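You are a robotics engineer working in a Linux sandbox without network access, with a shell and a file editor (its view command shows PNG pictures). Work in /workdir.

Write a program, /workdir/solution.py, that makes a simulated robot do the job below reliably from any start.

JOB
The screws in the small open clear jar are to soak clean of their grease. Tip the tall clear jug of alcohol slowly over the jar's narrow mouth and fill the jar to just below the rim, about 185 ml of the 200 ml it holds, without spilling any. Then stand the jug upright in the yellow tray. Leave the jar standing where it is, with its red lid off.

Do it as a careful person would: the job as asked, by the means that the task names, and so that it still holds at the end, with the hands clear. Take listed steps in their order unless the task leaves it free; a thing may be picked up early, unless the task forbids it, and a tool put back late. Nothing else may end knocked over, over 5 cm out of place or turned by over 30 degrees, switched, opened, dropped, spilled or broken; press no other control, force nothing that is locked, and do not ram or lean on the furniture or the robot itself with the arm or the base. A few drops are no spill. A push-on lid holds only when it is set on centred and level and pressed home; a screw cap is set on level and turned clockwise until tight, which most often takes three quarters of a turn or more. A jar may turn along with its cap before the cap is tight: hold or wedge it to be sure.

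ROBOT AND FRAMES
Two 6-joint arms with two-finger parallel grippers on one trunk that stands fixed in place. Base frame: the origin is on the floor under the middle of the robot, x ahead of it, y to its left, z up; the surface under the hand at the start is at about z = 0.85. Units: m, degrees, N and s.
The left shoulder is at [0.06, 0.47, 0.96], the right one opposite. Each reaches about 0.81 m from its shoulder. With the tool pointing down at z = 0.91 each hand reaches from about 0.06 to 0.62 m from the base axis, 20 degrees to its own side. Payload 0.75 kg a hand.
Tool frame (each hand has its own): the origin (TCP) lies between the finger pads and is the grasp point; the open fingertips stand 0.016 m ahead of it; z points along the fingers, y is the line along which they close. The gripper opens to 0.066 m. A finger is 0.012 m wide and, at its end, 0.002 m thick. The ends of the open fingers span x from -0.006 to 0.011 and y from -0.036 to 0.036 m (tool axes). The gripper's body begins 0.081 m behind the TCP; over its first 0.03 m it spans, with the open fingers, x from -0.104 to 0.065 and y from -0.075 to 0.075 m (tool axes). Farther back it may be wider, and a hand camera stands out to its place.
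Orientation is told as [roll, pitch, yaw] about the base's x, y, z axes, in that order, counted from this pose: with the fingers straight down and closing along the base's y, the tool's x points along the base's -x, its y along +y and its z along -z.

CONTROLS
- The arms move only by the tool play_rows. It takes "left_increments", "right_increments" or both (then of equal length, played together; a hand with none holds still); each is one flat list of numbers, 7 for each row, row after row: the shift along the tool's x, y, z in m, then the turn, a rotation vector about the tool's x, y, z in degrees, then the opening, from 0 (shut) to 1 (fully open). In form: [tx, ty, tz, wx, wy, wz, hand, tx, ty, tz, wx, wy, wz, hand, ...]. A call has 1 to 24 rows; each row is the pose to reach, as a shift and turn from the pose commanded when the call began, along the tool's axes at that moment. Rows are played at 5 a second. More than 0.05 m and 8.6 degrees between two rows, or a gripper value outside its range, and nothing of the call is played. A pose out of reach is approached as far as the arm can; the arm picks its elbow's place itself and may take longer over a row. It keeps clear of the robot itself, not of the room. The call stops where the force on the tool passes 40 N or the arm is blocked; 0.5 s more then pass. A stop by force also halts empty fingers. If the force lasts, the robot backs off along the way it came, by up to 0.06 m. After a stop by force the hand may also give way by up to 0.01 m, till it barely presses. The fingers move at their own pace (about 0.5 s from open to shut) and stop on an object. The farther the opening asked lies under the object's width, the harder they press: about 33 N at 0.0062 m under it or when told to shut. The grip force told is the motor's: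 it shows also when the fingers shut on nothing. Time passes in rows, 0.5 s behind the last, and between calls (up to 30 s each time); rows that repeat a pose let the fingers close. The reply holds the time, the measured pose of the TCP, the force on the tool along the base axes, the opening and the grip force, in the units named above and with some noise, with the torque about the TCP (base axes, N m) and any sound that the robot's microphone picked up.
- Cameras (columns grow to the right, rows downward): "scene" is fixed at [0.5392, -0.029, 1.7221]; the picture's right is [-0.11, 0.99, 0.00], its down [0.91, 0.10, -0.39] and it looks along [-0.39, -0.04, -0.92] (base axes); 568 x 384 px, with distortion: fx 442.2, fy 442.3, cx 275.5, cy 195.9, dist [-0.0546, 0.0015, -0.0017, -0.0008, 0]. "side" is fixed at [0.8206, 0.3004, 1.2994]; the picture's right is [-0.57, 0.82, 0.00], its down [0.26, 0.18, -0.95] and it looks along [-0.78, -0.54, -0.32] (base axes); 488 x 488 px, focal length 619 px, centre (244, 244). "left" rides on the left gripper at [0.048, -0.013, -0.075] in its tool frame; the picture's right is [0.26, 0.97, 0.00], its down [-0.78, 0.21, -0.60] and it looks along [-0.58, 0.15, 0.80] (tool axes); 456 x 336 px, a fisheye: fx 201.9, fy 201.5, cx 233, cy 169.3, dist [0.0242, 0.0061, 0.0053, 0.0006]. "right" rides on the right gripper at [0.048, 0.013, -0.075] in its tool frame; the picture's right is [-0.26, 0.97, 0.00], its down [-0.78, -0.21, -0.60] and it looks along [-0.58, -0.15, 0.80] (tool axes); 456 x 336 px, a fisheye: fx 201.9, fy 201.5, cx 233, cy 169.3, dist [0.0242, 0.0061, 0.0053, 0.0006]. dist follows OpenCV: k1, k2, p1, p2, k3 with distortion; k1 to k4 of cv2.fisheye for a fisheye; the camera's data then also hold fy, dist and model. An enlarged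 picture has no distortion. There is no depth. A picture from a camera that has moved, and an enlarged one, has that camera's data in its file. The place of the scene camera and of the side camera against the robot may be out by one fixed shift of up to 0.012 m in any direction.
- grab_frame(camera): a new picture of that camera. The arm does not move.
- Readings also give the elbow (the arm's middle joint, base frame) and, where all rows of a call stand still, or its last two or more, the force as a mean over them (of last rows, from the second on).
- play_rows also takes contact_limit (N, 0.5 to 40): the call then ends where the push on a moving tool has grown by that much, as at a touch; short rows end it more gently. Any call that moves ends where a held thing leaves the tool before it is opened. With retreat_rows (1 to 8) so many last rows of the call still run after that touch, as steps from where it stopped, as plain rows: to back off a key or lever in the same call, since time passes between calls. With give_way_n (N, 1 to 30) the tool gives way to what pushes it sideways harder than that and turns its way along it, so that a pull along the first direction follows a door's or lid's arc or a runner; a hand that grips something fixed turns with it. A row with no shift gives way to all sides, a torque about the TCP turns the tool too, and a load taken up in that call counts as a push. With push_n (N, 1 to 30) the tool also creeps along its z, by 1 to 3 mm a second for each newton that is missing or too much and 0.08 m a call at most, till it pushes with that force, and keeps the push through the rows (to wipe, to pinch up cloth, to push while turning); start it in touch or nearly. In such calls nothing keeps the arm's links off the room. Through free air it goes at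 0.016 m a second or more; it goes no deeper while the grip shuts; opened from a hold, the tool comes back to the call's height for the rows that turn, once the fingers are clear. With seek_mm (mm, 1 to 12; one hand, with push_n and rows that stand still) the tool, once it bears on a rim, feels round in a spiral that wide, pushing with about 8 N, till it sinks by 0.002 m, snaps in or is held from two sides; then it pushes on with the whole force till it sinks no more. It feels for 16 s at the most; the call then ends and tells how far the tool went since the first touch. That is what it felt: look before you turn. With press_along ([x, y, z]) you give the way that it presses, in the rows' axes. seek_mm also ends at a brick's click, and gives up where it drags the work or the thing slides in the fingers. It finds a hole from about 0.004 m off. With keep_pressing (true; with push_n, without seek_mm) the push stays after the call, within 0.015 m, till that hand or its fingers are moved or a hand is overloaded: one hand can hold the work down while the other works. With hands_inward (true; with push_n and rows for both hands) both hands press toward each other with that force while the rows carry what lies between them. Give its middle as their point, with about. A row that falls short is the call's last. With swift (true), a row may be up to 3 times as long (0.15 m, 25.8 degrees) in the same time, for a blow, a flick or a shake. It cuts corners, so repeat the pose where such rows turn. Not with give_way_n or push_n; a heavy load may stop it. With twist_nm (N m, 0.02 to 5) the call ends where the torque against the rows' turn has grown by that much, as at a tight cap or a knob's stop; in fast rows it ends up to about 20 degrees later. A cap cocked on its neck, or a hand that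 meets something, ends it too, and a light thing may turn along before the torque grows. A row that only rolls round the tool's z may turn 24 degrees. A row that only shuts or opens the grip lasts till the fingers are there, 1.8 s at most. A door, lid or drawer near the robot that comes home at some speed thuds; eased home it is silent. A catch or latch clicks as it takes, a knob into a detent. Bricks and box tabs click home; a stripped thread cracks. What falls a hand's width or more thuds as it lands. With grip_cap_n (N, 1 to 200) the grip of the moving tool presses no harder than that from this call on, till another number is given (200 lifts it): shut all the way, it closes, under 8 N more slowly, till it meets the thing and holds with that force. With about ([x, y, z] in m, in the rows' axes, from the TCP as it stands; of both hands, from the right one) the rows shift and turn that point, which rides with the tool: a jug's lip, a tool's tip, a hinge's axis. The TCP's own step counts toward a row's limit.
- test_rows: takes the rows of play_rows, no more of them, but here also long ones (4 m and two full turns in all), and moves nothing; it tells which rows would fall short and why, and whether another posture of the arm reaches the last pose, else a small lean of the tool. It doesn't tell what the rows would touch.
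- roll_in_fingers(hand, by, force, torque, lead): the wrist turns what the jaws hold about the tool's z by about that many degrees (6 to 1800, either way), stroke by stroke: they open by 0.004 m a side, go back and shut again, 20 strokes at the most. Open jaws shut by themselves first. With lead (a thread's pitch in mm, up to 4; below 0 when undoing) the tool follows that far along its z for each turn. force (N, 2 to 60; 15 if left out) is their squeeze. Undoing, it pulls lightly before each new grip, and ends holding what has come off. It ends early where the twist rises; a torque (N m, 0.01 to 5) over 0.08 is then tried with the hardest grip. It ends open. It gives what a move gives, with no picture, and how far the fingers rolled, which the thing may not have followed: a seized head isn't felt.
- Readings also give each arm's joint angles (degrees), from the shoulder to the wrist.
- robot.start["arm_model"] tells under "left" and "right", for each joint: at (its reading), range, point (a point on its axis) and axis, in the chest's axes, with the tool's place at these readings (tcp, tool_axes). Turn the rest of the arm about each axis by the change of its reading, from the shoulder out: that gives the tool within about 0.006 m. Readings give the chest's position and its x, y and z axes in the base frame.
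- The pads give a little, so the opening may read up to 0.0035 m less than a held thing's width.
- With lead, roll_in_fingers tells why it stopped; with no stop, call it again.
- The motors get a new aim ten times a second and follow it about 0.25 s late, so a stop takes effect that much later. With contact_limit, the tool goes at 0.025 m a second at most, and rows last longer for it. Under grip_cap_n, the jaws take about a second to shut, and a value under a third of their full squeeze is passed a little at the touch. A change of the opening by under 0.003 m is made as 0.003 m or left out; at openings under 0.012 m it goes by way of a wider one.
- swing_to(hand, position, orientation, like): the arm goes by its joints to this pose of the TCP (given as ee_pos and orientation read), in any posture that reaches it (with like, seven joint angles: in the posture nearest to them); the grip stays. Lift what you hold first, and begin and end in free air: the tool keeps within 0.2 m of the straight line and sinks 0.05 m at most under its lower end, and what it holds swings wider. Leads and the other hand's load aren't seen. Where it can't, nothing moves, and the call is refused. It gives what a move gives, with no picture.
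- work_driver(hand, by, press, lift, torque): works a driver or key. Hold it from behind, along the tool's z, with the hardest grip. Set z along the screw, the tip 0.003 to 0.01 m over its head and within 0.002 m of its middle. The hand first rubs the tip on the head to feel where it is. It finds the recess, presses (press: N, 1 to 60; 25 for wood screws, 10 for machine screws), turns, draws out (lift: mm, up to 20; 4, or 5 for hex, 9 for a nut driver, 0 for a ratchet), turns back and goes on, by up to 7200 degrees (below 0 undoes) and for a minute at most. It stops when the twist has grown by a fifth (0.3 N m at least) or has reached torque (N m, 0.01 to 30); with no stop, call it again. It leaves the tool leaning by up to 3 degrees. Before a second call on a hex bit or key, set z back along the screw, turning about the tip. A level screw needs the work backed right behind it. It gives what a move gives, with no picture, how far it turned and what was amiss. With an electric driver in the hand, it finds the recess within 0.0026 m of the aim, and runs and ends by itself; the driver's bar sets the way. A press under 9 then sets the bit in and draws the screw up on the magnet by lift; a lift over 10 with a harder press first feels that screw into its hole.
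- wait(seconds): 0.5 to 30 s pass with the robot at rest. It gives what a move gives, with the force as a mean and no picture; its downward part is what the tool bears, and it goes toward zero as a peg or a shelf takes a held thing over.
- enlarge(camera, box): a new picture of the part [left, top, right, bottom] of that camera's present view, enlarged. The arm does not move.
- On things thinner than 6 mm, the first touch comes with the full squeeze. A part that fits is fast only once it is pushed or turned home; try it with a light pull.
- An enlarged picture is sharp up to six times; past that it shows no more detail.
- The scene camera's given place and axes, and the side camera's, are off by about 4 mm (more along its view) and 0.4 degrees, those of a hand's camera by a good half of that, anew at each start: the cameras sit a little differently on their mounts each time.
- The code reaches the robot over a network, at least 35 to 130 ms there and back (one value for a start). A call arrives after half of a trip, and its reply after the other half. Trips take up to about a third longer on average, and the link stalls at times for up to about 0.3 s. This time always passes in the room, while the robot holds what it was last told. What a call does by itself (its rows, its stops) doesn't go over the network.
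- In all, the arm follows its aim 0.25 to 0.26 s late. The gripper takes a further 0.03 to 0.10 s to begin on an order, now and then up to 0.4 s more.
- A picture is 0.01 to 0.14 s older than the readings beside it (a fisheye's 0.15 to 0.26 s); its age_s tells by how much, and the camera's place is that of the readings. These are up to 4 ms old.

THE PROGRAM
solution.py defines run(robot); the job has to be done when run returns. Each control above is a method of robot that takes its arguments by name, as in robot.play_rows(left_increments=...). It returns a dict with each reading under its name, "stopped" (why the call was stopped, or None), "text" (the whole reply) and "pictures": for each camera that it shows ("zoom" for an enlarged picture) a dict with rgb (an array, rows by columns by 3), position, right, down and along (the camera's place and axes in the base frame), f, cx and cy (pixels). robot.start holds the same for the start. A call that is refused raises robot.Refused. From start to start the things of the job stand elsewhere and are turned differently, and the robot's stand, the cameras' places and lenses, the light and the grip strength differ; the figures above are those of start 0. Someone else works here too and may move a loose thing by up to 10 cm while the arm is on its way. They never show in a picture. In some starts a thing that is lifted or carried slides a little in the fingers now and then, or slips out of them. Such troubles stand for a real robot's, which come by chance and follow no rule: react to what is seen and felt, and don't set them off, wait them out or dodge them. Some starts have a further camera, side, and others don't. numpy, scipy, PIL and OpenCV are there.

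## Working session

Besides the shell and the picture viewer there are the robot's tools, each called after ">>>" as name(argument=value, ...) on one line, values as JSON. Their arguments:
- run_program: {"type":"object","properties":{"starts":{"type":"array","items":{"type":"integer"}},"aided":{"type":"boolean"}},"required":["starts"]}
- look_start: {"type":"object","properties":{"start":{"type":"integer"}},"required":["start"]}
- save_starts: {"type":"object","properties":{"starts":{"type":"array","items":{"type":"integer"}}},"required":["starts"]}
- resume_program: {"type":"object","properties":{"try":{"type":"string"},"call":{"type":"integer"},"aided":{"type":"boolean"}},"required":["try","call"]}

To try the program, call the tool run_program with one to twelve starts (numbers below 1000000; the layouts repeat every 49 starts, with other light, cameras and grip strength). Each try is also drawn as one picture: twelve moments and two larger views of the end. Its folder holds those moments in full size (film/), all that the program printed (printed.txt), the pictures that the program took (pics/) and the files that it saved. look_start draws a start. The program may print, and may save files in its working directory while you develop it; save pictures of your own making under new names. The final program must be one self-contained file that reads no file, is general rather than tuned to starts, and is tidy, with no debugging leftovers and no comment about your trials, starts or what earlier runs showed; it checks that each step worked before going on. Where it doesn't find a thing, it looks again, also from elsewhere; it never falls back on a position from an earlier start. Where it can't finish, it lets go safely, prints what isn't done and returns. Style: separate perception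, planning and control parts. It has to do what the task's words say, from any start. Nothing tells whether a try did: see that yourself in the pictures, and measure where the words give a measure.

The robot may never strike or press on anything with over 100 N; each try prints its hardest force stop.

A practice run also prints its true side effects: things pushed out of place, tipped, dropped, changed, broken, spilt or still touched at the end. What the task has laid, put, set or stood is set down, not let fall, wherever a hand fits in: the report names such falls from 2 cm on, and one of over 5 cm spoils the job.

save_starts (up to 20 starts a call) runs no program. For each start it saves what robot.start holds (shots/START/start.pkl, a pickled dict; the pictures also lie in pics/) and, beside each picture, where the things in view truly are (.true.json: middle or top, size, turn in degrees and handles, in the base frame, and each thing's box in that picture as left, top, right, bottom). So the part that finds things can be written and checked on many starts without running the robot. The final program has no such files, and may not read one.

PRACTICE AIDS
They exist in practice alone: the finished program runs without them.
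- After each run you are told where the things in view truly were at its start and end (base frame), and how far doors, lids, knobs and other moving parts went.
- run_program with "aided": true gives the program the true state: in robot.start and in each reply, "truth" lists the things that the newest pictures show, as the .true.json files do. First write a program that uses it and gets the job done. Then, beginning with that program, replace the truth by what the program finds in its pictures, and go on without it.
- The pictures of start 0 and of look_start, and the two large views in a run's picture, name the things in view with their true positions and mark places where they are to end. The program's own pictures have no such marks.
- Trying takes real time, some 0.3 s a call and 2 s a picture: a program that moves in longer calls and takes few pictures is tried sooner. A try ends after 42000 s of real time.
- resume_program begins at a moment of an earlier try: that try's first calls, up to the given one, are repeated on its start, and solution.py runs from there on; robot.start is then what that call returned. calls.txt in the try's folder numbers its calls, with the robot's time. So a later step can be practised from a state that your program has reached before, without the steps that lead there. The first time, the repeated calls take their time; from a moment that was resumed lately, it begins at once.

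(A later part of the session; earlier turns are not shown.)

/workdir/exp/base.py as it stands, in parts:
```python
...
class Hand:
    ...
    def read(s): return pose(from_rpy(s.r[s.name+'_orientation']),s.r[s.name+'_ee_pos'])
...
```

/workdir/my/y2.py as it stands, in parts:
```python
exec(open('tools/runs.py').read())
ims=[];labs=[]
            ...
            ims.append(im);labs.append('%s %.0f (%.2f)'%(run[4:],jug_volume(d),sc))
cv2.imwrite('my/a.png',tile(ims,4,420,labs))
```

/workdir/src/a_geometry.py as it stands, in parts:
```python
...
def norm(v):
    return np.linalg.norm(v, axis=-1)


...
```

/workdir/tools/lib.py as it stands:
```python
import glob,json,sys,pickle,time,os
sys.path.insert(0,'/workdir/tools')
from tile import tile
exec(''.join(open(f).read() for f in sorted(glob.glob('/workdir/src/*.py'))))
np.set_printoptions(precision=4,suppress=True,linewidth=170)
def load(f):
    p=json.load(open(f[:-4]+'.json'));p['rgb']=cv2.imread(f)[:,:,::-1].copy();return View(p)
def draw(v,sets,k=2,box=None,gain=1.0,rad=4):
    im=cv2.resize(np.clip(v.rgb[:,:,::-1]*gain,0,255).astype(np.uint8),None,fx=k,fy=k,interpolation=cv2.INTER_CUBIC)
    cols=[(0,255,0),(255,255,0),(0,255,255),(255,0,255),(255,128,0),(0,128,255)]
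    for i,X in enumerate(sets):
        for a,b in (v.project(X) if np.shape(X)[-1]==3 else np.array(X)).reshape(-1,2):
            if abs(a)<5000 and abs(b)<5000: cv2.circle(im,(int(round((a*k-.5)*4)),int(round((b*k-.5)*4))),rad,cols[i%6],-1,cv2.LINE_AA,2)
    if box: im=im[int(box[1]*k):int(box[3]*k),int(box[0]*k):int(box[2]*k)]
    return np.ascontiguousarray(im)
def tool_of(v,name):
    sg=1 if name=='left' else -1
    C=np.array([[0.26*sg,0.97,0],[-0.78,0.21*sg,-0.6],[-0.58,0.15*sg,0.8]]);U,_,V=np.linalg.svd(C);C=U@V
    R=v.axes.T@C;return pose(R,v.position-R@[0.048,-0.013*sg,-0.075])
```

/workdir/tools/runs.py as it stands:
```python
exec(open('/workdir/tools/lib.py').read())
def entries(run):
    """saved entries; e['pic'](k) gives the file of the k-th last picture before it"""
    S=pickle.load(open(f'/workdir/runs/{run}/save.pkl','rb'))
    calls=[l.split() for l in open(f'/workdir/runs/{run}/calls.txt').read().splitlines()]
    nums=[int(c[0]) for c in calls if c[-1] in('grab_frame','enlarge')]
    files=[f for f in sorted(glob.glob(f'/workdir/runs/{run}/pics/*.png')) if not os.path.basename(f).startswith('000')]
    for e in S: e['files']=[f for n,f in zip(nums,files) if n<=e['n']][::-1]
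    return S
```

```bash
cd /workdir; cut -c1-190 runs/012_start38/log.txt | head -130; cat runs/012_start38/printed.txt
```

```text
  4.6 #1 follow left n 20 err [ 2.6  2.3 -1.2] 1.1 ease 9 z 1.1491 F 12 (0.01s)
  8.9 #2 follow right n 18 err [ 1.7 -3.6 -0. ] 0.9 ease 14 z 1.1503 F 14 (0.01s)
  8.9 #5 find_tray [318.    6.7 882.3] share 0.90  (0.37s)
  8.9 #7 survey jug [ 426.5 -169.7  970. ] jar [496.8 192.8 917. ] tray [318.    6.7 882.3] (1.26s)
  8.9 #7 plan_leg right lean 38 pours False tray False cost 3.7 (0.75s)
 16.2 #8 follow right n 20 err [-7.8  7.6  3.5] 1.1 ease 14 z 1.0354 F 6 (0.01s)
 16.2 #9 fit_jug [ 13.1 -35.7  -7. ] lean 3.5 q 0.65 (0.23s)
 16.2 #9 jug_surface 47.0 V 308 score 0.72 (0.01s)
 18.6 #10 follow right n 7 err [-2.8  2.6  0.4] 0.6 ease 35 z 0.9881 F 16 (0.01s)
 18.6 #11 fit_jug [1.2 5.4 1.9] lean 1.2 q 0.60 (0.08s)
 18.6 #11 jug_surface 46.0 V 313 score 0.67 (0.01s)
 18.6 #11 reach_for offset [ 14.3 -30.3  -5.1] up [0.0692 0.0438 0.9966] V 308 (0.37s)
 21.0 #12 follow right n 8 err [ 1.5 -0.5  3. ] 0.8 ease 29 z 0.9438 F 10 (0.01s)
 21.0 #13 fit_jug [4.1 0.9 2.2] lean 0.6 q 0.47 (0.07s)
 22.2 #14 follow right n 2 err [-2.1  0.4 -0.1] 0.5 ease 29 z 0.9428 F 16 (0.00s)
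 22.2 #15 fit_jug [-0.   0.4  0.1] lean 0.1 q 0.47 (0.07s)
 25.5 #18 search_held_jug [  9.    1.  -12.2] q 0.50 (0.14s)
 25.5 #18 track centre [ -5.9 -43.3  -6.9] axis [-0.727 -0.13  -0.674] depth 14.5 q 0.50 gap 0.0113 tilt 10.3 1 (0.17s)
 28.0 #19 follow right n 7 err [ -1.3  -0.2 -10.6] 1.6 ease 30 z 0.9700 F 16 (0.01s)
 28.0 #20 search_held_jug [4.3 0.2 1.7] q 0.38 (0.14s)
 28.0 #20 track centre [-10.3 -44.7  -6. ] axis [-0.577 -0.08  -0.813] depth 14.4 q 0.38 gap 0.0072 tilt 2.6 5 (0.17s)
 29.3 #21 follow right n 2 err [-0.5 -0.8 -3.4] 0.4 ease 36 z 0.9721 F 13 (0.00s)
 29.3 #22 track centre [-10.6 -45.8  -4.6] axis [-0.584 -0.087 -0.807] depth 13.9 q 0.39 gap 0.0072 tilt 2.6 5 (0.03s)
 30.5 #23 follow right n 2 err [ 0.3 -0.5 -1.3] 0.2 ease 37 z 0.9757 F 14 (0.00s)
 30.5 #24 track centre [-12.4 -49.2   1.3] axis [-0.613 -0.109 -0.782] depth 12.0 q 0.39 gap 0.0072 tilt 4.2 5 (0.03s)
 30.5 #25 track centre [-13.2 -50.3   3.6] axis [-0.625 -0.117 -0.772] depth 11.4 q 0.40 gap 0.0072 tilt 5.0 5 (0.03s)
 30.5 #26 track centre [-13.9 -50.5   4.8] axis [-0.631 -0.12  -0.767] depth 11.1 q 0.39 gap 0.0072 tilt 5.3 5 (0.03s)
 32.0 #27 follow right n 2 err [-0.4 -0.8 -0.4] 0.1 ease 38 z 0.9842 F 13 (0.00s)
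 32.0 #28 track centre [-14.3 -50.3   5.2] axis [-0.634 -0.119 -0.764] depth 11.1 q 0.39 gap 0.007 tilt 5.6 5 (0.03s)
 34.1 #29 follow right n 5 err [2.2 1.6 2. ] 0.3 ease 30 z 0.9815 F 21 (0.01s)
 34.1 #30 track centre [-13.5 -50.8   4.9] axis [-0.626 -0.123 -0.77 ] depth 11.0 q 0.40 gap 0.007 tilt 0.8 10 (0.03s)
 35.3 #31 follow right n 2 err [-0.  -0.7  4.5] 1.0 ease 30 z 0.9754 F 3 (0.00s)
 35.3 #32 track centre [-13.4 -50.7   4.6] axis [-0.627 -0.122 -0.77 ] depth 11.0 q 0.39 gap 0.007 tilt 0.8 9 (0.03s)
 36.8 #33 follow right n 4 err [1.1 0.3 1.5] 0.3 ease 28 z 0.9689 F 5 (0.00s)
 38.3 #34 follow right n 4 err [0.4 1.1 1.8] 0.3 ease 27 z 0.9612 F 6 (0.00s)
 39.7 #35 follow right n 4 err [1.3 0.8 1.2] 0.2 ease 26 z 0.9527 F 5 (0.00s)
 41.1 #36 follow right n 4 err [1.9 0.3 3.5] 0.6 ease 24 z 0.9470 F 10 (0.00s)
 42.5 #37 follow right n 4 err [ 0.8  4.5 10.7] 1.8 ease 23 z 0.9462 F 17 (0.00s)
 47.0 #40 follow right n 6 err [-0.1 -0.6  2.9] 0.5 ease 23 z 0.9854 F 10 (0.01s)
 48.5 #41 follow right n 4 err [ 1.9 -0.8  0.1] 0.2 ease 30 z 1.0362 F 10 (0.01s)
 48.5 #41 let_go  (0.02s)
 48.5 #41 set_down at [ 453.9 -161.5  961.7] vs plan [-1.1  3.5 -8.3] (0.07s)
 52.9 #42 follow right n 19 err [ 2.5 -2.7 -0.6] 0.5 ease 14 z 1.1497 F 7 (0.01s)
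 52.9 #45 find_tray [317.7   6.6 881.6] share 0.90  (0.36s)
 52.9 #47 survey jug [ 442.5 -157.8  970. ] jar [496.8 192.8 917. ] tray [317.7   6.6 881.6] (1.13s)
 52.9 #47 plan_leg right lean 38 pours False tray False cost 3.7 (0.66s)
 59.9 #48 follow right n 20 err [-3.8  4.4  4.4] 1.0 ease 15 z 1.0406 F 12 (0.01s)
 59.9 #49 fit_jug [ 10.9 -34.6  -5.8] lean 4.4 q 0.64 (0.22s)
 59.9 #49 jug_surface 46.5 V 310 score 0.65 (0.01s)
 62.3 #50 follow right n 7 err [-3.   0.9  0.6] 0.3 ease 38 z 0.9893 F 14 (0.01s)
 62.3 #51 fit_jug [2.7 4.7 1.4] lean 0.2 q 0.60 (0.09s)
 62.3 #51 jug_surface 46.0 V 313 score 0.64 (0.01s)
 62.3 #51 reach_for offset [ 13.6 -29.9  -4.4] up [0.0701 0.041  0.9967] V 310 (0.36s)
 64.8 #52 follow right n 8 err [ 1.5 -0.5  2. ] 0.3 ease 31 z 0.9436 F 8 (0.01s)
 64.8 #53 fit_jug [4.5 0.7 1.4] lean 0.5 q 0.48 (0.07s)
 66.1 #54 follow right n 2 err [ 1.  -0.1 -0.1] 0.3 ease 31 z 0.9427 F 12 (0.00s)
 66.1 #55 fit_jug [2.6 0.7 6. ] lean 0.8 q 0.46 (0.06s)
 67.3 #56 follow right n 2 err [-1.7 -0.7 -2.2] 0.6 ease 32 z 0.9464 F 17 (0.00s)
 67.3 #57 fit_jug [-3.1 -0.9 -6.4] lean 1.1 q 0.46 (0.06s)
 70.3 #60 search_held_jug [6.8 5.4 0.4] q 0.49 (0.13s)
 70.3 #60 track centre [ -7.8 -37.5 -16.1] axis [-0.57   0.016 -0.821] depth 17.1 q 0.49 gap 0.007 tilt 3.8 4 (0.16s)
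 72.2 #61 follow right n 5 err [-0.9 -1.6 -8.7] 1.6 ease 34 z 0.9617 F 14 (0.08s)
 72.2 #62 search_held_jug [ 2.2 -2.  -3.5] q 0.53 (0.12s)
 72.2 #62 track centre [ -7.2 -39.8 -12.3] axis [-0.427 -0.006 -0.904] depth 14.4 q 0.53 gap 0.0041 tilt 10.3 11 (0.15s)
 73.7 #63 follow right n 3 err [-1.3 -0.4 -2.3] 0.6 ease 38 z 0.9720 F 14 (0.06s)
 73.7 #64 track centre [ -7.2 -39.9 -12.3] axis [-0.427 -0.007 -0.904] depth 14.4 q 0.53 gap 0.0041 tilt 9.8 10 (0.03s)
 73.7 #65 track centre [ -7.2 -39.9 -12.2] axis [-0.427 -0.007 -0.904] depth 14.4 q 0.53 gap 0.0041 tilt 9.7 10 (0.03s)
 78.8 #66 follow right n 19 err [-0.5  0.   2.2] 0.6 ease 12 z 0.9956 F 34 (0.04s)
 78.8 #67 track centre [ -7.  -39.9 -12.9] axis [-0.422 -0.004 -0.907] depth 14.8 q 0.53 gap 0.0041 tilt 0.8 2 (0.03s)
 80.6 #68 follow right n 5 err [ 1.4 -0.   2.2] 0.5 ease 13 z 0.9711 F 3 (0.01s)
 80.6 #69 track centre [ -7.  -39.9 -12.8] axis [-0.424 -0.003 -0.906] depth 14.7 q 0.53 gap 0.0041 tilt 0.3 2 (0.03s)
 82.2 #70 follow right n 4 err [ 1.2 -1.1 -0.5] 0.3 ease 16 z 0.9629 F 32 (0.01s)
 83.6 #71 follow right n 4 err [-0.1  0.9  1.8] 0.5 ease 18 z 0.9572 F 29 (0.01s)
 85.0 #72 follow right n 4 err [0.7 0.5 7.1] 0.8 ease 19 z 0.9545 F 29 (0.01s)
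 90.0 #75 follow right n 7 err [ 1.9 -0.9  6.1] 0.7 ease 11 z 1.0020 F 28 (0.01s)
 91.8 #76 follow right n 6 err [ 2.7 -1.9  0.4] 0.4 ease 10 z 1.0738 F 9 (0.01s)
 91.8 #76 let_go  (0.02s)
 91.8 #76 set_down at [455.3  15.2 971.9] vs plan [0.3 0.2 1.9] (0.08s)
 95.1 #77 follow right n 13 err [ 3.2 -1.1 -1.5] 0.3 ease 11 z 1.1444 F 22 (0.01s)
 98.3 #78 follow right n 13 err [ 1.3 -2.7 -1.3] 0.5 ease 14 z 1.1490 F 13 (0.01s)
 98.3 #81 find_tray [317.9   6.6 882. ] share 0.90  (0.34s)
 98.3 #83 survey jug [458.3   3.5 970. ] jar [496.8 192.8 917. ] tray [317.9   6.6 882. ] (1.18s)
 98.3 #83 plan_leg left lean 30 pours False tray False cost 2.4 (0.68s)
103.9 #84 follow left n 13 err [-4.3 -5.2  1.7] 0.6 ease 15 z 1.1258 F 14 (0.01s)
107.2 #85 follow left n 13 err [-6.5 -2.2  3.4] 0.5 ease 30 z 1.0595 F 17 (0.01s)
107.2 #86 fit_jug [ -2.6 -17.1   5.7] lean 4.2 q 0.71 (0.22s)
107.2 #86 jug_surface 46.5 V 310 score 0.56 (0.01s)
109.9 #87 follow left n 9 err [-1.9 -0.1  1.1] 0.2 ease 21 z 1.0047 F 21 (0.01s)
109.9 #88 fit_jug [ 5.2  3.9 -2.7] lean 0.3 q 0.61 (0.08s)
109.9 #88 jug_surface 46.0 V 313 score 0.58 (0.01s)
109.9 #88 reach_for offset [  2.5 -13.2   3. ] up [0.0232 0.0644 0.9977] V 313 (0.37s)
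112.6 #89 follow left n 9 err [0.1 0.3 1.1] 0.2 ease 21 z 0.9511 F 7 (0.01s)
112.6 #90 fit_jug [ 2.7  4.3 -0.2] lean 0.2 q 0.55 (0.07s)
113.8 #91 follow left n 2 err [ 0.9 -0.5 -0.6] 0.4 ease 27 z 0.9494 F 21 (0.00s)
113.8 #92 fit_jug [0.4 0.2 1.1] lean 0.1 q 0.55 (0.07s)
116.8 #95 search_held_jug [ 1.6 -7.1 -1.3] q 0.32 (0.13s)
116.8 #95 track centre [ -2.4  41.5 -26.8] axis [-0.502  0.04  -0.864] depth 26.0 q 1.00 gap 0.0038 tilt 0.1 12 (0.16s)
118.6 #96 follow left n 4 err [ 0.   1.5 -4.5] 0.8 ease 25 z 0.9690 F 12 (0.06s)
118.6 #97 search_held_jug [-9.5  9.1  3.5] q 0.32 (0.12s)
118.6 #97 track centre [ -2.4  41.5 -26.8] axis [-0.502  0.04  -0.864] depth 26.0 q 1.00 gap 0.0034 tilt 0.6 12 (0.14s)
119.8 #98 follow left n 2 err [1.1 1.8 0.1] 0.5 ease 24 z 0.9735 F 11 (0.00s)
119.8 #99 search_held_jug [-4.2 -6.6 -3.6] q 0.57 (0.13s)
119.8 #99 track centre [ -5.2  36.1 -20.7] axis [-0.313 -0.012 -0.95 ] depth 20.8 q 0.57 gap 0.0031 tilt 11.6 12 (0.15s)
121.1 #100 follow left n 2 err [ 1.1  1.1 -0.2] 0.1 ease 23 z 0.9802 F 11 (0.00s)
121.1 #101 track centre [ -5.2  35.9 -20.8] axis [-0.312 -0.013 -0.95 ] depth 21.0 q 0.58 gap 0.0031 tilt 11.7 12 (0.03s)
121.1 #102 track centre [ -5.2  35.9 -20.9] axis [-0.312 -0.013 -0.95 ] depth 21.0 q 0.58 gap 0.0031 tilt 11.8 12 (0.03s)
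125.6 #103 follow left n 16 err [ 0.7  0.6 -4.6] 0.7 ease 23 z 1.0153 F 16 (0.01s)
125.6 #104 track centre [ -5.3  35.9 -20.7] axis [-0.312 -0.014 -0.95 ] depth 20.8 q 0.57 gap 0.0031 tilt 7.3 9 (0.03s)
129.6 #105 follow left n 16 err [ 1.3 -1.8  1. ] 0.9 ease 35 z 0.9797 F 12 (0.01s)
129.6 #106 track centre [ -5.3  35.8 -21.1] axis [-0.307 -0.013 -0.952] depth 21.2 q 0.56 gap 0.0031 tilt 1.0 2 (0.03s)
130.8 #107 follow left n 2 err [ 0.8 -0.9 -0.1] 0.6 ease 34 z 0.9701 F 4 (0.00s)
130.8 #108 track centre [ -5.3  35.7 -21.1] axis [-0.307 -0.014 -0.952] depth 21.2 q 0.56 gap 0.0031 tilt 0.4 1 (0.03s)
132.3 #109 follow left n 4 err [-1.3 -0.5 -0.5] 0.4 ease 33 z 0.9616 F 3 (0.01s)
133.8 #110 follow left n 4 err [-0.5 -0.5 -0.5] 0.4 ease 32 z 0.9536 F 3 (0.01s)
135.2 #111 follow left n 4 err [-0.9 -3.1  2.9] 0.6 ease 31 z 0.9490 F 15 (0.00s)
136.8 #112 follow left n 4 err [ 0.4 -2.9 10.3] 1.0 ease 30 z 0.9484 F 30 (0.01s)
141.9 #115 follow left n 8 err [1.1 0.7 3. ] 0.9 ease 31 z 0.9897 F 9 (0.01s)
143.4 #116 follow left n 4 err [0.2 0.5 0.6] 0.4 ease 36 z 1.0236 F 9 (0.01s)
143.4 #116 let_go  (0.02s)
143.4 #116 set_down at [350.8 355.2 963.8] vs plan [ 0.8 -4.8 -6.2] (0.07s)
146.1 #117 follow left n 10 err [ 1.5  4.  -0.3] 0.1 ease 14 z 1.1500 F 7 (0.01s)
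146.1 #120 find_tray [317.8   6.7 881.9] share 0.91  (0.31s)
146.1 #122 survey jug [348.4 352.2 970. ] jar [496.8 192.8 917. ] tray [317.8   6.7 881.9] (1.15s)
146.1 #122 plan_leg left lean 0 pours True tray True cost 0.4 (0.63s)
151.1 #123 follow left n 10 err [-2.  -2.9  0.6] 0.6 ease 15 z 1.0025 F 7 (0.01s)
151.1 #124 fit_jug [ -0.6 -18.2  -3.8] lean 3.7 q 0.55 (0.21s)
151.1 #124 jug_surface 45.0 V 318 score 0.32 (0.01s)
153.3 #125 follow left n 6 err [-2.2 -3.4  0.3] 0.5 ease 43 z 0.9949 F 11 (0.01s)
153.3 #126 fit_jug [ 2.1  0.3 -0.4] lean 0.5 q 0.61 (0.08s)
153.3 #126 jug_surface 44.0 V 323 score 0.14 (0.01s)
A step failed, because the jug has slid too far in the fingers
Pouring from another direction, because the jar is not where it stood
Pouring from another direction, because the jar is not where it stood
Done: the jar holds about 182 ml and the jug stands in the tray.
```

```bash
cd /workdir; cut -c1-190 runs/012_start24/log.txt | head -90; cat runs/012_start24/printed.txt
```

```text
  5.2 #1 follow left n 23 err [ 1.9  3.  -0.7] 1.3 ease -17 z 1.1496 F 13 (0.01s)
  8.7 #2 follow right n 14 err [ 0.8 -0.  -0.3] 0.8 ease 14 z 1.1499 F 14 (0.01s)
  8.7 #5 find_tray [ 286.6 -109.5  879.5] share 0.93  (0.36s)
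  8.7 #7 survey jug [ 426.1 -120.   970. ] jar [475.1  43.9 917. ] tray [ 286.6 -109.5  879.5] (1.19s)
  8.7 #7 plan_leg right lean 10 pours True tray True cost 2.9 (0.85s)
 16.0 #8 follow right n 20 err [-3.1 -0.3  3. ] 1.0 ease 14 z 1.0444 F 19 (0.01s)
 16.0 #9 fit_jug [-10.8  -7.5   2.7] lean 3.2 q 0.70 (0.25s)
 16.0 #9 jug_surface 46.5 V 310 score 0.44 (0.01s)
 18.4 #10 follow right n 7 err [-0.4  1.   1.1] 0.3 ease 35 z 0.9976 F 21 (0.01s)
 18.4 #11 fit_jug [1.  2.5 0.8] lean 0.2 q 0.68 (0.09s)
 18.4 #11 jug_surface 45.5 V 315 score 0.39 (0.01s)
 18.4 #11 reach_for offset [-9.8 -5.1  3.4] up [-0.0183  0.0546  0.9983] V 310 (0.40s)
 21.0 #12 follow right n 9 err [1.3 0.2 1.3] 0.6 ease 35 z 0.9461 F 8 (0.01s)
 21.0 #13 fit_jug [-0.6  3.1 -1.5] lean 0.2 q 0.64 (0.07s)
 22.2 #14 follow right n 2 err [-2.2  0.4 -2.1] 0.5 ease 41 z 0.9413 F 22 (0.00s)
 22.2 #15 fit_jug [0.  0.6 0.5] lean 0.1 q 0.63 (0.07s)
 23.5 #16 follow right n 2 err [ 0.6 -2.2 -0.7] 0.4 ease 41 z 0.9432 F 10 (0.00s)
 23.5 #17 fit_jug [ 0.2 -0.5  0. ] lean 0.1 q 0.65 (0.07s)
 26.5 #20 search_held_jug [-2.7  3.9 -1.4] q 0.57 (0.14s)
 26.5 #20 track centre [  0.7 -34.9 -25. ] axis [-0.171 -0.018 -0.985] depth 25.1 q 0.57 gap 0.0027 tilt 1.4 2 (0.17s)
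 28.4 #21 follow right n 5 err [-1.5  0.6 -7.3] 0.9 ease 37 z 0.9634 F 14 (0.01s)
 28.4 #22 track centre [  0.6 -34.9 -25.1] axis [-0.17  -0.015 -0.985] depth 25.2 q 0.57 gap 0.0027 tilt 1.3 1 (0.03s)
 29.8 #23 follow right n 3 err [ 0.7  0.4 -1. ] 0.2 ease 35 z 0.9743 F 13 (0.01s)
 29.8 #24 track centre [  0.6 -34.8 -25.2] axis [-0.17  -0.014 -0.985] depth 25.2 q 0.57 gap 0.0027 tilt 1.3 1 (0.03s)
 29.8 #25 track centre [  0.5 -34.8 -25.2] axis [-0.17  -0.014 -0.985] depth 25.2 q 0.57 gap 0.0027 tilt 1.3 1 (0.03s)
 34.2 #28 follow right n 14 err [ 2.6 -1.2  3.7] 0.4 ease 16 z 1.0695 F 21 (0.01s)
 34.2 #29 search_held_jug [ 0.1  0.  -0.1] q 0.52 (0.13s)
 34.2 #29 track centre [  0.5 -34.9 -25. ] axis [-0.167 -0.014 -0.986] depth 25.1 q 0.52 gap 0.0027 tilt 28.2 28 (0.16s)
 37.9 #30 follow left n 14 err [-3.6 -7.9  2.6] 1.8 ease 15 z 1.0805 F 6 (0.01s)
 41.4 #31 follow left n 14 err [-3.6 -2.3  2.4] 1.2 ease 39 z 1.0222 F 6 (0.01s)
 41.4 #34 take_places yaw -100.0 skew -50 brim 50.0 seen [0.9 8.  1.8] [-0.0182 -0.0117  0.9998] eye -96 0.28 (0.65s)
 44.5 #35 follow right n 9 err [-0.5  0.5 -1.5] 0.3 ease -4 z 1.0135 F 7 (0.03s)
 44.5 #36 track centre [  0.6 -34.8 -25.4] axis [-0.168 -0.011 -0.986] depth 25.3 q 0.55 gap 0.0025 tilt 42.7 43 (0.03s)
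 44.5 #37 track centre [  0.6 -34.7 -25.4] axis [-0.167 -0.011 -0.986] depth 25.4 q 0.54 gap 0.0025 tilt 42.8 43 (0.03s)
 44.5 #39 measure 1 exp [  0.1  -0.3  52.2  42.8] obs [  0.5  -5.0  56.9  42.3] -> [  0.9  -1.0  55.5  42.5] gap 20.8 hand -1.0 above 0.7 (0.20s)
 46.7 #40 follow SETBACK the right arm was stopped (stopped in row 5 (right hand): the force on the tool passed its limit at 40 N (the readings are from after the stop); the commanded pose i
 46.7 #41 track centre [  0.5 -34.8 -25.2] axis [-0.169 -0.009 -0.985] depth 25.0 q 0.53 gap 0.0025 tilt 42.1 42 (0.03s)
 46.7 #41 tilt after 41.8
 48.5 #42 follow SETBACK the right arm was stopped (stopped in row 4 (right hand): the force on the tool passed its limit at 40 N (the readings are from after the stop); the commanded pose i
 51.9 #43 follow left n 14 err [-1.4  1.   1.4] 1.4 ease 38 z 1.0830 F 8 (0.06s)
 55.3 #44 follow left n 14 err [ 2.7  6.1 -1. ] 1.8 ease 14 z 1.1493 F 8 (0.01s)
 55.3 #45 track centre [  0.2 -34.5 -25.4] axis [-0.172 -0.006 -0.985] depth 25.2 q 0.54 gap 0.0027 tilt 37.9 38 (0.03s)
 56.7 #46 follow right n 3 err [ 0.4 -0.8  2.7] 0.4 ease -3 z 0.9934 F 29 (0.04s)
 56.7 #47 track centre [  0.3 -34.7 -25.3] axis [-0.173 -0.007 -0.985] depth 25.1 q 0.53 gap 0.0027 tilt 38.3 39 (0.03s)
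 58.4 #48 follow SETBACK the right arm was stopped (stopped in row 3 (right hand): the force on the tool passed its limit at 40 N (the readings are from after the stop); the commanded pose i
 58.4 #49 track centre [  0.3 -34.6 -25.3] axis [-0.171 -0.007 -0.985] depth 25.1 q 0.54 gap 0.0027 tilt 36.8 37 (0.03s)
 59.6 #50 follow right n 2 err [ 2.6 -0.5 11.2] 1.3 ease -4 z 1.0021 F 37 (0.04s)
 59.6 #51 track centre [  0.3 -34.6 -25.3] axis [-0.173 -0.006 -0.985] depth 25.1 q 0.54 gap 0.0027 tilt 37.7 38 (0.03s)
 61.3 #52 follow SETBACK the right arm was stopped (stopped in row 3 (right hand): the force on the tool passed its limit at 40 N (the readings are from after the stop); the commanded pose i
 61.3 #53 track centre [  0.3 -34.6 -25.3] axis [-0.171 -0.007 -0.985] depth 25.1 q 0.54 gap 0.0027 tilt 36.2 36 (0.03s)
 62.5 #54 follow SETBACK the right arm was stopped (stopped in row 2 (right hand): the force on the tool passed its limit at 40 N (the readings are from after the stop); the commanded pose i
 62.5 #54 end real 1080
Pouring from another direction, because the right arm was stopped (stopped in row 5 (right hand): the force on the tool passed its limit at 40 N (the readings are from after the stop); the commanded pose is now the measured one)
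A step failed, because the right arm was stopped (stopped in row 4 (right hand): the force on the tool passed its limit at 40 N (the readings are from after the stop); the commanded pose is now the measured one)
The hands are not yet free, because the right arm was stopped (stopped in row 3 (right hand): the force on the tool passed its limit at 40 N (the readings are from after the stop); the commanded pose is now the measured one)
The hands are not yet free, because the right arm was stopped (stopped in row 3 (right hand): the force on the tool passed its limit at 40 N (the readings are from after the stop); the commanded pose is now the measured one)
The hands are not yet free, because the right arm was stopped (stopped in row 2 (right hand): the force on the tool passed its limit at 40 N (the readings are from after the stop); the commanded pose is now the measured one)
Not done: the jar is not full, it holds about 0 ml.
Not done: the jug is not seen standing in the tray.
```

```bash
cd /workdir; cut -c1-190 runs/012_start38/log.txt | sed -n 131,230p; python my/t9.py $(seq 0 38)
```

```text
153.3 #126 reach_for offset [  1.5 -18.   -4.2] up [0.0186 0.0697 0.9974] V 318 (0.34s)
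155.9 #127 follow left n 9 err [-1.2 -1.6  0.6] 0.4 ease 45 z 0.9443 F 7 (0.01s)
155.9 #128 fit_jug [ 0.6  5.1 -1.4] lean 0.3 q 0.59 (0.07s)
157.2 #129 follow left n 2 err [0.4 0.9 0.7] 0.5 ease 44 z 0.9430 F 13 (0.01s)
157.2 #130 fit_jug [0.5 1.4 0.8] lean 0.1 q 0.59 (0.07s)
160.2 #133 search_held_jug [ 1.  -5.1  1.3] q 0.54 (0.12s)
160.2 #133 track centre [  1.1  37.7 -24.7] axis [-0.001  0.023 -1.   ] depth 25.6 q 0.54 gap 0.0036 tilt 1.7 1 (0.15s)
162.1 #134 follow left n 5 err [-0.9  0.8 -3.2] 0.6 ease 44 z 0.9623 F 13 (0.01s)
162.1 #135 track centre [  1.   37.8 -24.6] axis [-0.002  0.026 -1.   ] depth 25.6 q 0.53 gap 0.0036 tilt 1.3 1 (0.03s)
163.3 #136 follow left n 2 err [-0.4  0.9 -1.3] 0.1 ease 47 z 0.9645 F 14 (0.00s)
163.3 #137 track centre [  1.   37.8 -24.5] axis [-0.002  0.027 -1.   ] depth 25.5 q 0.54 gap 0.0036 tilt 1.3 1 (0.03s)
163.3 #138 track centre [  1.   37.9 -24.5] axis [-0.002  0.027 -1.   ] depth 25.5 q 0.54 gap 0.0036 tilt 1.3 1 (0.03s)
167.6 #141 follow left n 13 err [-2.7 -2.1  1. ] 0.3 ease 47 z 1.0244 F 16 (0.01s)
167.6 #142 track centre [  0.9  38.  -24.2] axis [-0.003  0.029 -1.   ] depth 25.3 q 0.52 gap 0.0036 tilt 12.2 12 (0.03s)
171.0 #143 follow left n 13 err [ 1.1  3.8 -3.1] 1.1 ease 16 z 1.0768 F 26 (0.01s)
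171.0 #144 track centre [  0.9  37.9 -24.3] axis [-0.003  0.028 -1.   ] depth 25.3 q 0.54 gap 0.0036 tilt 27.2 27 (0.03s)
175.4 #145 follow right n 18 err [-6.9  8.2  3.1] 1.2 ease 15 z 1.1082 F 21 (0.01s)
179.6 #146 follow right n 18 err [-5.8  1.3  3.7] 0.8 ease 16 z 1.0165 F 27 (0.01s)
179.6 #148 take_places SETBACK the jar is not where it stood
184.1 #149 follow right n 18 err [-0.6  0.9 -1.8] 0.8 ease 16 z 1.1066 F 23 (0.01s)
188.4 #150 follow right n 18 err [ 3.3 -2.8  1.5] 0.7 ease 14 z 1.1518 F 14 (0.01s)
191.8 #152 follow left n 11 err [-0.1  0.   0.4] 0.5 ease 16 z 1.0815 F 25 (0.01s)
191.8 #153 track centre [  1.   37.7 -24.7] axis [-0.007  0.024 -1.   ] depth 25.6 q 0.56 gap 0.0036 tilt 27.7 28 (0.03s)
196.3 #154 follow right n 18 err [-4.4  5.   3.7] 1.0 ease 14 z 1.1077 F 20 (0.01s)
200.6 #155 follow right n 18 err [-5.6  2.3  3.3] 1.0 ease 22 z 1.0258 F 25 (0.01s)
200.6 #157 take_places SETBACK the jar is not where it stood
205.1 #158 follow right n 18 err [-1.2  0.8 -2.6] 0.6 ease 22 z 1.1049 F 22 (0.01s)
209.3 #159 follow right n 18 err [ 3.7 -2.9 -0.3] 0.9 ease 14 z 1.1500 F 14 (0.01s)
215.5 #162 follow left n 24 err [0.9 0.  0.6] 0.1 ease -2 z 1.0595 F 16 (0.01s)
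215.5 #163 track centre [  1.   37.8 -24.7] axis [-0.006  0.02  -1.   ] depth 25.5 q 0.54 gap 0.0036 tilt 22.4 22 (0.03s)
221.3 #164 follow left n 24 err [ 0.1 -1.5 -0.9] 0.9 ease -0 z 1.0412 F 21 (0.02s)
221.3 #165 track centre [  0.9  37.9 -24.8] axis [-0.009  0.025 -1.   ] depth 25.8 q 0.54 gap 0.0036 tilt 22.2 22 (0.03s)
226.9 #166 follow left n 24 err [ 0.1 -0.2 -3.4] 0.7 ease -3 z 1.0602 F 17 (0.02s)
226.9 #167 track centre [  0.8  38.  -24.5] axis [-0.008  0.029 -1.   ] depth 25.6 q 0.53 gap 0.0036 tilt 27.0 27 (0.03s)
230.9 #168 follow right n 16 err [-4.2  4.   1.5] 0.8 ease 14 z 1.1263 F 19 (0.01s)
234.7 #169 follow right n 16 err [-6.9  4.2  3.3] 0.5 ease 10 z 1.0059 F 28 (0.01s)
234.7 #172 take_places yaw -160.0 skew -50 brim 49.0 seen [-1.9 -7.5 17.8] [ 0.0425 -0.029   0.9987] eye 69 0.24 (0.57s)
237.9 #173 follow left n 9 err [-1.2 -1.9  0.9] 0.5 ease -2 z 1.0033 F 18 (0.06s)
237.9 #174 track centre [  0.8  38.  -24.5] axis [-0.006  0.028 -1.   ] depth 25.6 q 0.56 gap 0.0036 tilt 41.6 43 (0.04s)
237.9 #175 track centre [  0.8  38.  -24.5] axis [-0.006  0.028 -1.   ] depth 25.6 q 0.56 gap 0.0036 tilt 41.6 43 (0.03s)
237.9 #177 measure 1 exp [  5.9   1.5  53.9  41.6] obs [  7.2  -2.2  56.1  41.6] -> [  8.1   2.7  57.6  41.6] gap 16.2 hand - above 7.7 (0.20s)
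240.7 #178 follow left n 7 err [-0.3 -0.2  0. ] 0.3 ease 17 z 0.9851 F 2 (0.07s)
240.7 #179 track centre [  0.8  38.  -24.5] axis [-0.006  0.028 -1.   ] depth 25.6 q 0.56 gap 0.0036 tilt 44.4 45 (0.03s)
240.7 #181 measure 1 exp [  4.6   0.0  36.6  44.4] obs [  5.4   4.1  32.4  45.1] -> [  5.5   3.2  33.5  44.8] gap 3.9 hand - above 6.4 (0.19s)
242.8 #182 follow left n 5 err [-0.2 -0.5  0.3] 0.1 ease 22 z 0.9803 F 20 (0.06s)
242.8 #183 track centre [  0.8  38.  -24.5] axis [-0.006  0.029 -1.   ] depth 25.6 q 0.56 gap 0.0036 tilt 46.6 48 (0.03s)
242.8 #185 measure 1 exp [  4.1   0.6  26.5  47.0] obs [  2.6   1.5  27.1  46.9] -> [  3.4   2.2  27.4  46.9] gap 2.3 hand - above 4.9 (0.18s)
242.8 #185 plan_portion V 318 brim 49.0 start 46.9 peak 67.3 rows 24 amount 120 (0.00s)
248.8 #186 follow left n 24 err [-0.1 -1.6  1.6] 0.4 ease 29 z 0.9849 F 10 (0.27s)
248.8 #190 jar_content expected 120 seen 131 level -19.5 clear 0.58 (0.07s)
248.8 #191 track centre [  0.8  37.9 -24.6] axis [-0.004  0.026 -1.   ] depth 25.6 q 0.57 gap 0.0036 tilt 55.9 57 (0.05s)
248.8 #192 measure 1 exp [  0.6   1.8  22.7  56.2] obs [  2.1   6.0  22.9  56.7] -> [  0.5   1.8  21.8  56.3] gap 5.4  (0.13s)
248.8 #192 plan_portion V 198 brim 61.6 start 56.3 peak 72.2 rows 18 amount 55 (0.00s)
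254.4 #193 follow left n 18 err [ 1.3 -0.5  3. ] 0.4 ease 42 z 0.9903 F 9 (0.23s)
254.4 #197 jar_content expected 186 seen 182 level 4.5 clear 0.52 (0.06s)
254.4 #198 track centre [  0.7  37.9 -24.7] axis [-0.004  0.025 -1.   ] depth 25.6 q 0.57 gap 0.0036 tilt 60.7 62 (0.05s)
254.4 #198 tilt after 61.1
259.0 #199 follow left n 13 err [ 0.4  3.1 -1.3] 0.1 ease -3 z 1.0625 F 9 (0.15s)
259.0 #200 track centre [  0.6  38.  -24.5] axis [-0.003  0.025 -1.   ] depth 25.4 q 0.54 gap 0.0036 tilt 27.4 28 (0.03s)
263.1 #202 follow right n 16 err [ 0.5 -1.2 -1.9] 0.5 ease 12 z 1.1250 F 21 (0.10s)
267.0 #203 follow right n 16 err [ 3.2 -3.8  0.7] 0.4 ease 14 z 1.1510 F 14 (0.11s)
267.0 #204 newly_yellow 0.00001 (0.08s)
270.9 #205 follow left n 14 err [-1.2 -0.5  1.3] 0.2 ease -3 z 1.0034 F 17 (0.10s)
270.9 #206 track centre [  0.8  37.9 -24.7] axis [-0.01   0.025 -1.   ] depth 25.7 q 0.56 gap 0.0036 tilt 11.8 12 (0.03s)
274.5 #207 follow left n 14 err [-0.9  0.2  1.9] 0.6 ease 23 z 0.9959 F 21 (0.09s)
274.5 #208 track centre [  0.8  37.8 -24.8] axis [-0.01   0.026 -1.   ] depth 25.8 q 0.59 gap 0.0036 tilt 0.8 1 (0.04s)
274.5 #209 newly_yellow 0.00000 (0.10s)
276.7 #210 follow left n 6 err [ 1.2  0.7 -2.3] 0.6 ease 23 z 0.9580 F 6 (0.06s)
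276.7 #211 track centre [  0.8  37.8 -24.7] axis [-0.012  0.027 -1.   ] depth 25.6 q 0.59 gap 0.0036 tilt 0.5 0 (0.03s)
278.3 #212 follow left n 4 err [-0.5  0.1 -0.6] 0.4 ease 29 z 0.9494 F 6 (0.04s)
279.7 #213 follow left n 4 err [-0.3 -0.6  5.7] 0.5 ease 30 z 0.9478 F 13 (0.04s)
281.1 #214 follow left n 4 err [ 1.2 -1.4 13.3] 1.6 ease 31 z 0.9474 F 23 (0.04s)
286.4 #217 follow left n 9 err [0.7 1.3 5.7] 0.5 ease 24 z 0.9930 F 8 (0.03s)
288.3 #218 follow left n 6 err [1.8 0.4 1.3] 0.6 ease 24 z 1.0613 F 8 (0.03s)
288.3 #218 let_go  (0.11s)
288.3 #218 set_down at [317.2   4.3 978.9] vs plan [-0.4 -2.3  4. ] (0.31s)
292.7 #219 follow left n 19 err [ 3.1  0.5 -1.4] 0.3 ease 22 z 1.1357 F 16 (0.05s)
297.1 #220 follow left n 19 err [ 1.6  3.1 -3. ] 0.8 ease 14 z 1.1473 F 12 (0.05s)
297.1 #223 find_tray [316.9   6.4 879.4] share 0.85  (0.31s)
297.1 #225 survey jug [316.6  -7.6 970. ] jar [496.7 192.7 917. ] tray [316.9   6.4 879.4] (1.21s)
297.1 #225 end real 5079
0 R10 c0.7 e27 pour c0.4 sk-20 el44/49 r1.1 eye 100/0.27 [32 12][6 12][5 12] tray e50[21 12] t 2.6
1 R20 c3.5 e40 pour c1.6 sk-35 el40/48 r2.4 eye -115/0.31 [29 12][9 12][9 12] tray e30[10 12] t 2.3
2 R0 c1.5 e40 pour c1.5 sk50 el34/43 r1.4 eye -85/0.23 [14 12][19 12][20 12] tray e52[15 12] t 2.5
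3 R20 c3.1 e40 spot 0.32,0.08 e22[30 5] | L10 c1.4 e42 pour c0.7 sk0 el56/64 r2.2 eye 100/0.35 [15 12][7 12][7 12] tray e21[20 12] t 3.7
4 R0 c0.4 e40 pour c0.4 sk35 el58/62 r1.0 eye -85/0.23 [10 12][16 12][16 12] tray e53[21 12] t 2.8
5 L0 c0.3 e25 pour c0.3 sk0 el70/77 r2.3 eye 100/0.23 [14 12][5 12][5 12] tray e36[26 12] t 2.4
6 R0 c0.3 e44 pour c0.3 sk0 el62/69 r2.0 eye -100/0.27 [29 12][6 12][6 12] tray e42[27 12] t 2.5
7 L30 c3.1 e12 spot 0.32,0.36 e25[41 6] | L0 c0.9 e37 pour c0.9 sk0 el45/55 r2.7 eye 85/0.27 [32 12][11 12][11 12] tray e34[20 12] t 3.3
8 R20 c2.4 e35 spot 0.41,0.02 e24[9 2] | L0 c0.5 e10 pour c0.2 sk0 el66/73 r1.6 eye 100/0.27 [19 12][5 12][4 12] tray e43[22 12] t 3.5
9 R0 c0.4 e44 pour c0.4 sk0 el53/61 r1.9 eye -100/0.31 [35 12][8 12][8 12] tray e42[29 12] t 2.7
10 R20 c2.5 e42 spot 0.41,0.02 e24[20 2] | L0 c0.6 e10 pour c0.4 sk0 el50/58 r1.6 eye 100/0.31 [16 12][8 12][8 12] tray e36[17 12] t 3.5
11 R20 c4.0 e30 pour c2.2 sk-50 el39/46 r2.5 eye -115/0.31 [22 12][9 12][9 12] tray e44[19 12] t 2.3
12 L30 c2.2 e22 spot 0.32,0.41 e26[51 10] | L0 c0.2 e33 pour c0.2 sk0 el75/82 r2.2 eye 100/0.23 [41 12][4 12][3 12] tray e52[21 12] t 3.9
13 R0 c0.8 e25 pour c0.8 sk50 el47/53 r1.2 eye -85/0.23 [14 12][19 12][20 12] tray e54[13 12] t 2.7
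14 R20 c4.8 e35 spot 0.43,-0.01 e30[28 2] | L20 c2.3 e11 spot 0.32,0.30 e29[42 8] | L0 c0.5 e43 pour c0.5 sk0 el43/53 r2.1 eye 100/0.27 [30 12][11 12][11 12] tray e34[19 12] t 4.6
15 R0 c1.1 e44 pour c1.1 sk50 el42/49 r1.2 eye -85/0.23 [18 12][20 12][19 12] tray e52[20 12] t 2.4
16 R0 c1.6 e26 pour c1.5 sk50 el33/42 r1.3 eye -85/0.23 [11 12][20 12][20 12] tray e30[28 12] t 2.4
17 L30 c2.5 e15 spot 0.32,0.24 e28[34 9] | L0 c0.3 e47 pour c0.3 sk0 el60/68 r2.1 eye 100/0.27 [25 12][6 12][6 12] tray e36[12 12] t 3.5
18 R0 c0.4 e37 pour c0.4 sk35 el60/64 r1.0 eye -85/0.23 [14 12][15 12][15 12] tray e54[11 12] t 2.5
19 R0 c0.4 e44 pour c0.4 sk0 el50/58 r1.7 eye -100/0.31 [39 12][8 12][8 12] tray e53[23 12] t 2.7
20 R0 c0.9 e40 pour c0.9 sk50 el44/51 r1.3 eye -85/0.23 [11 12][20 12][20 12] tray e54[16 12] t 2.7
21 R10 c2.0 e30 pour c1.7 sk-35 el39/48 r2.5 eye -100/0.35 [26 12][11 12][11 12] tray e30[10 12] t 2.3
22 R0 c3.7 e35 spot 0.32,0.03 e26[35 7] | L0 c2.3 e26 pour c0.8 sk-35 el53/58 r1.1 eye 70/0.23 [31 12][19 12][18 12] spot 0.32,0.03 e36[30 12] | R0 c0.1 e15 tray e36[16 5] t 4.5
23 R20 c2.9 e39 spot 0.32,0.06 e28[33 6] | L10 c1.0 e38 pour c0.4 sk0 el50/53 r0.9 eye -115/0.27 [10 12][4 12][3 12] tray e24[13 12] t 3.8
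24 R10 c2.7 e35 pour c2.4 sk-50 el32/42 r2.1 eye -115/0.31 [23 12][11 12][11 12] tray e50[23 12] t 2.4
25 R10 c2.4 e30 pour c2.1 sk-50 el40/49 r2.2 eye -115/0.35 [26 12][10 12][10 12] tray e35[13 12] t 2.5
26 R0 c0.4 e37 pour c0.4 sk0 el52/60 r1.6 eye -100/0.31 [25 12][8 12][8 12] tray e55[18 12] t 2.5
27 R10 c1.9 e48 pour c1.6 sk-35 el37/46 r2.2 eye -100/0.35 [36 12][11 12][11 12] tray e52[19 12] t 2.3
28 R38 c4.2 e28 spot 0.46,0.05 e25[23 3] | L10 c1.0 e11 pour c0.5 sk0 el69/76 r2.4 eye 100/0.27 [12 12][5 12][4 12] tray e41[18 12] t 3.2
29 R10 c2.0 e44 pour c1.7 sk-35 el37/47 r2.2 eye -115/0.31 [27 12][11 12][11 12] tray e51[21 12] t 2.5
30 R10 c2.6 e26 pour c2.1 sk-50 el31/40 r1.5 eye 115/0.23 [33 12][10 12][10 12] tray e54[22 12] t 2.1
31 R0 c0.4 e35 pour c0.4 sk0 el46/55 r1.6 eye -100/0.31 [29 12][9 12][9 12] tray e56[20 12] t 2.5
32 R20 c4.0 e28 pour c2.2 sk-50 el40/48 r2.7 eye -115/0.31 [24 12][9 12][9 12] tray e41[21 12] t 2.4
33 R0 c0.8 e41 pour c0.8 sk50 el45/52 r1.2 eye -85/0.23 [16 12][20 12][20 12] tray e56[15 12] t 2.4
34 R20 c2.6 e38 spot 0.41,0.02 e24[21 3] | L0 c0.6 e10 pour c0.4 sk0 el70/77 r2.2 eye 100/0.27 [19 12][5 12][4 12] tray e37[16 12] t 3.7
35 R20 c3.7 e38 spot 0.41,0.00 e29[11 2] | L10 c1.8 e8 pour c0.5 sk-35 el52/57 r0.9 eye 70/0.23 [39 12][15 12][14 12] tray e39[33 12] t 3.5
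36 R20 c2.4 e26 spot 0.41,0.02 e24[9 2] | L0 c0.6 e10 pour c0.3 sk0 el76/82 r1.8 eye 100/0.27 [18 12][4 12][3 12] tray e32[24 12] t 3.7
37 R20 c4.5 e37 pour c2.7 sk-50 el32/41 r2.6 eye -115/0.31 [24 12][11 12][11 12] tray e40[22 12] t 2.3
38 R38 c3.7 e27 spot 0.46,0.06 e19[25 2] | L0 c0.5 e13 pour c0.3 sk0 el58/67 r2.1 eye 85/0.27 [17 12][7 12][7 12] tray e34[23 12] t 3.4
```

```bash
cd /workdir; cat > my/z1.py <<'E'
exec(open('tools/runs.py').read())
import matplotlib; matplotlib.use('Agg'); import matplotlib.pyplot as plt
rows=[]
for f in sorted(glob.glob('runs/01[012]_start*/save.pkl')):
    for e in pickle.load(open(f,'rb')):
        if e['kind']=='play':
            q=np.degrees(e['q']);c=np.degrees(e['c']);c0=np.degrees(e['c0']);d=c[-1]-(c[-4] if len(c)>3 else c0)
            rows.append([q[2],norm(np.array(e['force'])),np.sign(d[1]),np.sign(d[2]),e['gap']<0.02,int(f.split('start')[1].split('/')[0]),q[1]])
R=np.array(rows);print(len(R))
fig,ax=plt.subplots(2,2,figsize=(13,9))
for a,(s1,s2) in zip(ax.ravel(),[(1,1),(1,-1),(-1,1),(-1,-1)]):
    m=(R[:,2]==s1)&(R[:,3]==s2);a.scatter(R[m,0],R[m,1],c=R[m,4],s=10,cmap='bwr',vmin=0,vmax=1);a.set_title(f'shoulder {s1} elbow {s2}');a.grid();a.set_xlim(15,120);a.set_ylim(0,45)
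plt.tight_layout();plt.savefig('my/a.png',dpi=80)
E
python my/z1.py
```

```text
Traceback (most recent call last):
  File "/workdir/my/z1.py", line 2, in <module>
    import matplotlib; matplotlib.use('Agg'); import matplotlib.pyplot as plt
    ^^^^^^^^^^^^^^^^^
ModuleNotFoundError: No module named 'matplotlib'
```

```bash
cd /workdir; cat > my/z1.py <<'E'
exec(open('tools/runs.py').read())
rows=[]
for f in sorted(glob.glob('runs/01[012]_start*/save.pkl')):
    for e in pickle.load(open(f,'rb')):
        if e['kind']=='play' and 'force' in e:
            q=np.degrees(e['q']);d=q-np.degrees(e['q0']);c=np.degrees(e['c']);c0=np.degrees(e['c0']);d=c[-1]-(c[-4] if len(c)>3 else c0)
            rows.append([q[2],norm(np.array(e['force'])),np.sign(d[1]),np.sign(d[2]),e['gap']<0.02,int(f.split('start')[1].split('/')[0]),q[1]])
R=np.array(rows);print(len(R))
for s1,s2 in [(1,1),(1,-1),(-1,1),(-1,-1)]:
    print('shoulder',s1,'elbow',s2)
    for lo,hi in [(15,30),(30,35),(35,40),(40,45),(45,50),(50,60),(60,75),(75,120)]:
        m=(R[:,2]==s1)&(R[:,3]==s2)&(R[:,0]>=lo)&(R[:,0]<hi)
        if m.any(): print('  ',lo,hi,m.sum(),np.percentile(R[m,1],[50,90,100]).round(0), sorted(set(R[m&(R[:,1]>32),5].astype(int))))
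E
python my/z1.py
```

```text
1486
shoulder 1 elbow 1
   40 45 7 [ 6. 25. 29.] []
   45 50 11 [7. 8. 9.] []
   50 60 34 [ 7. 23. 25.] []
   60 75 53 [ 7. 23. 28.] []
   75 120 233 [ 7. 23. 32.] [np.int64(9)]
shoulder 1 elbow -1
   15 30 10 [37. 40. 40.] [np.int64(2), np.int64(24), np.int64(53)]
   30 35 11 [32. 34. 35.] [np.int64(25), np.int64(27), np.int64(102), np.int64(396)]
   35 40 29 [31. 33. 34.] [np.int64(2), np.int64(20), np.int64(25), np.int64(38), np.int64(53), np.int64(445)]
   40 45 34 [27. 30. 31.] []
   45 50 19 [22. 27. 28.] []
   50 60 23 [19. 24. 27.] []
   60 75 91 [18. 21. 24.] []
   75 120 92 [15. 18. 22.] []
shoulder -1 elbow 1
   15 30 1 [16. 16. 16.] []
   30 35 3 [32. 36. 37.] [np.int64(1), np.int64(12)]
   35 40 15 [33. 35. 36.] [np.int64(4), np.int64(9), np.int64(27), np.int64(53), np.int64(151), np.int64(249), np.int64(298), np.int64(494), np.int64(543)]
   40 45 9 [31. 35. 36.] [np.int64(1), np.int64(25), np.int64(38)]
   45 50 11 [29. 34. 36.] [np.int64(7), np.int64(25), np.int64(27)]
   50 60 39 [25. 29. 32.] []
   60 75 77 [24. 26. 27.] []
   75 120 213 [13. 20. 24.] []
shoulder -1 elbow -1
   15 30 1 [17. 17. 17.] []
   30 35 2 [8. 8. 8.] []
   35 40 4 [12. 23. 28.] []
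   40 45 10 [11. 13. 15.] []
   45 50 9 [ 8. 11. 11.] []
   50 60 23 [10. 12. 13.] []
   60 75 76 [12. 14. 15.] []
   75 120 125 [10. 14. 16.] []
```

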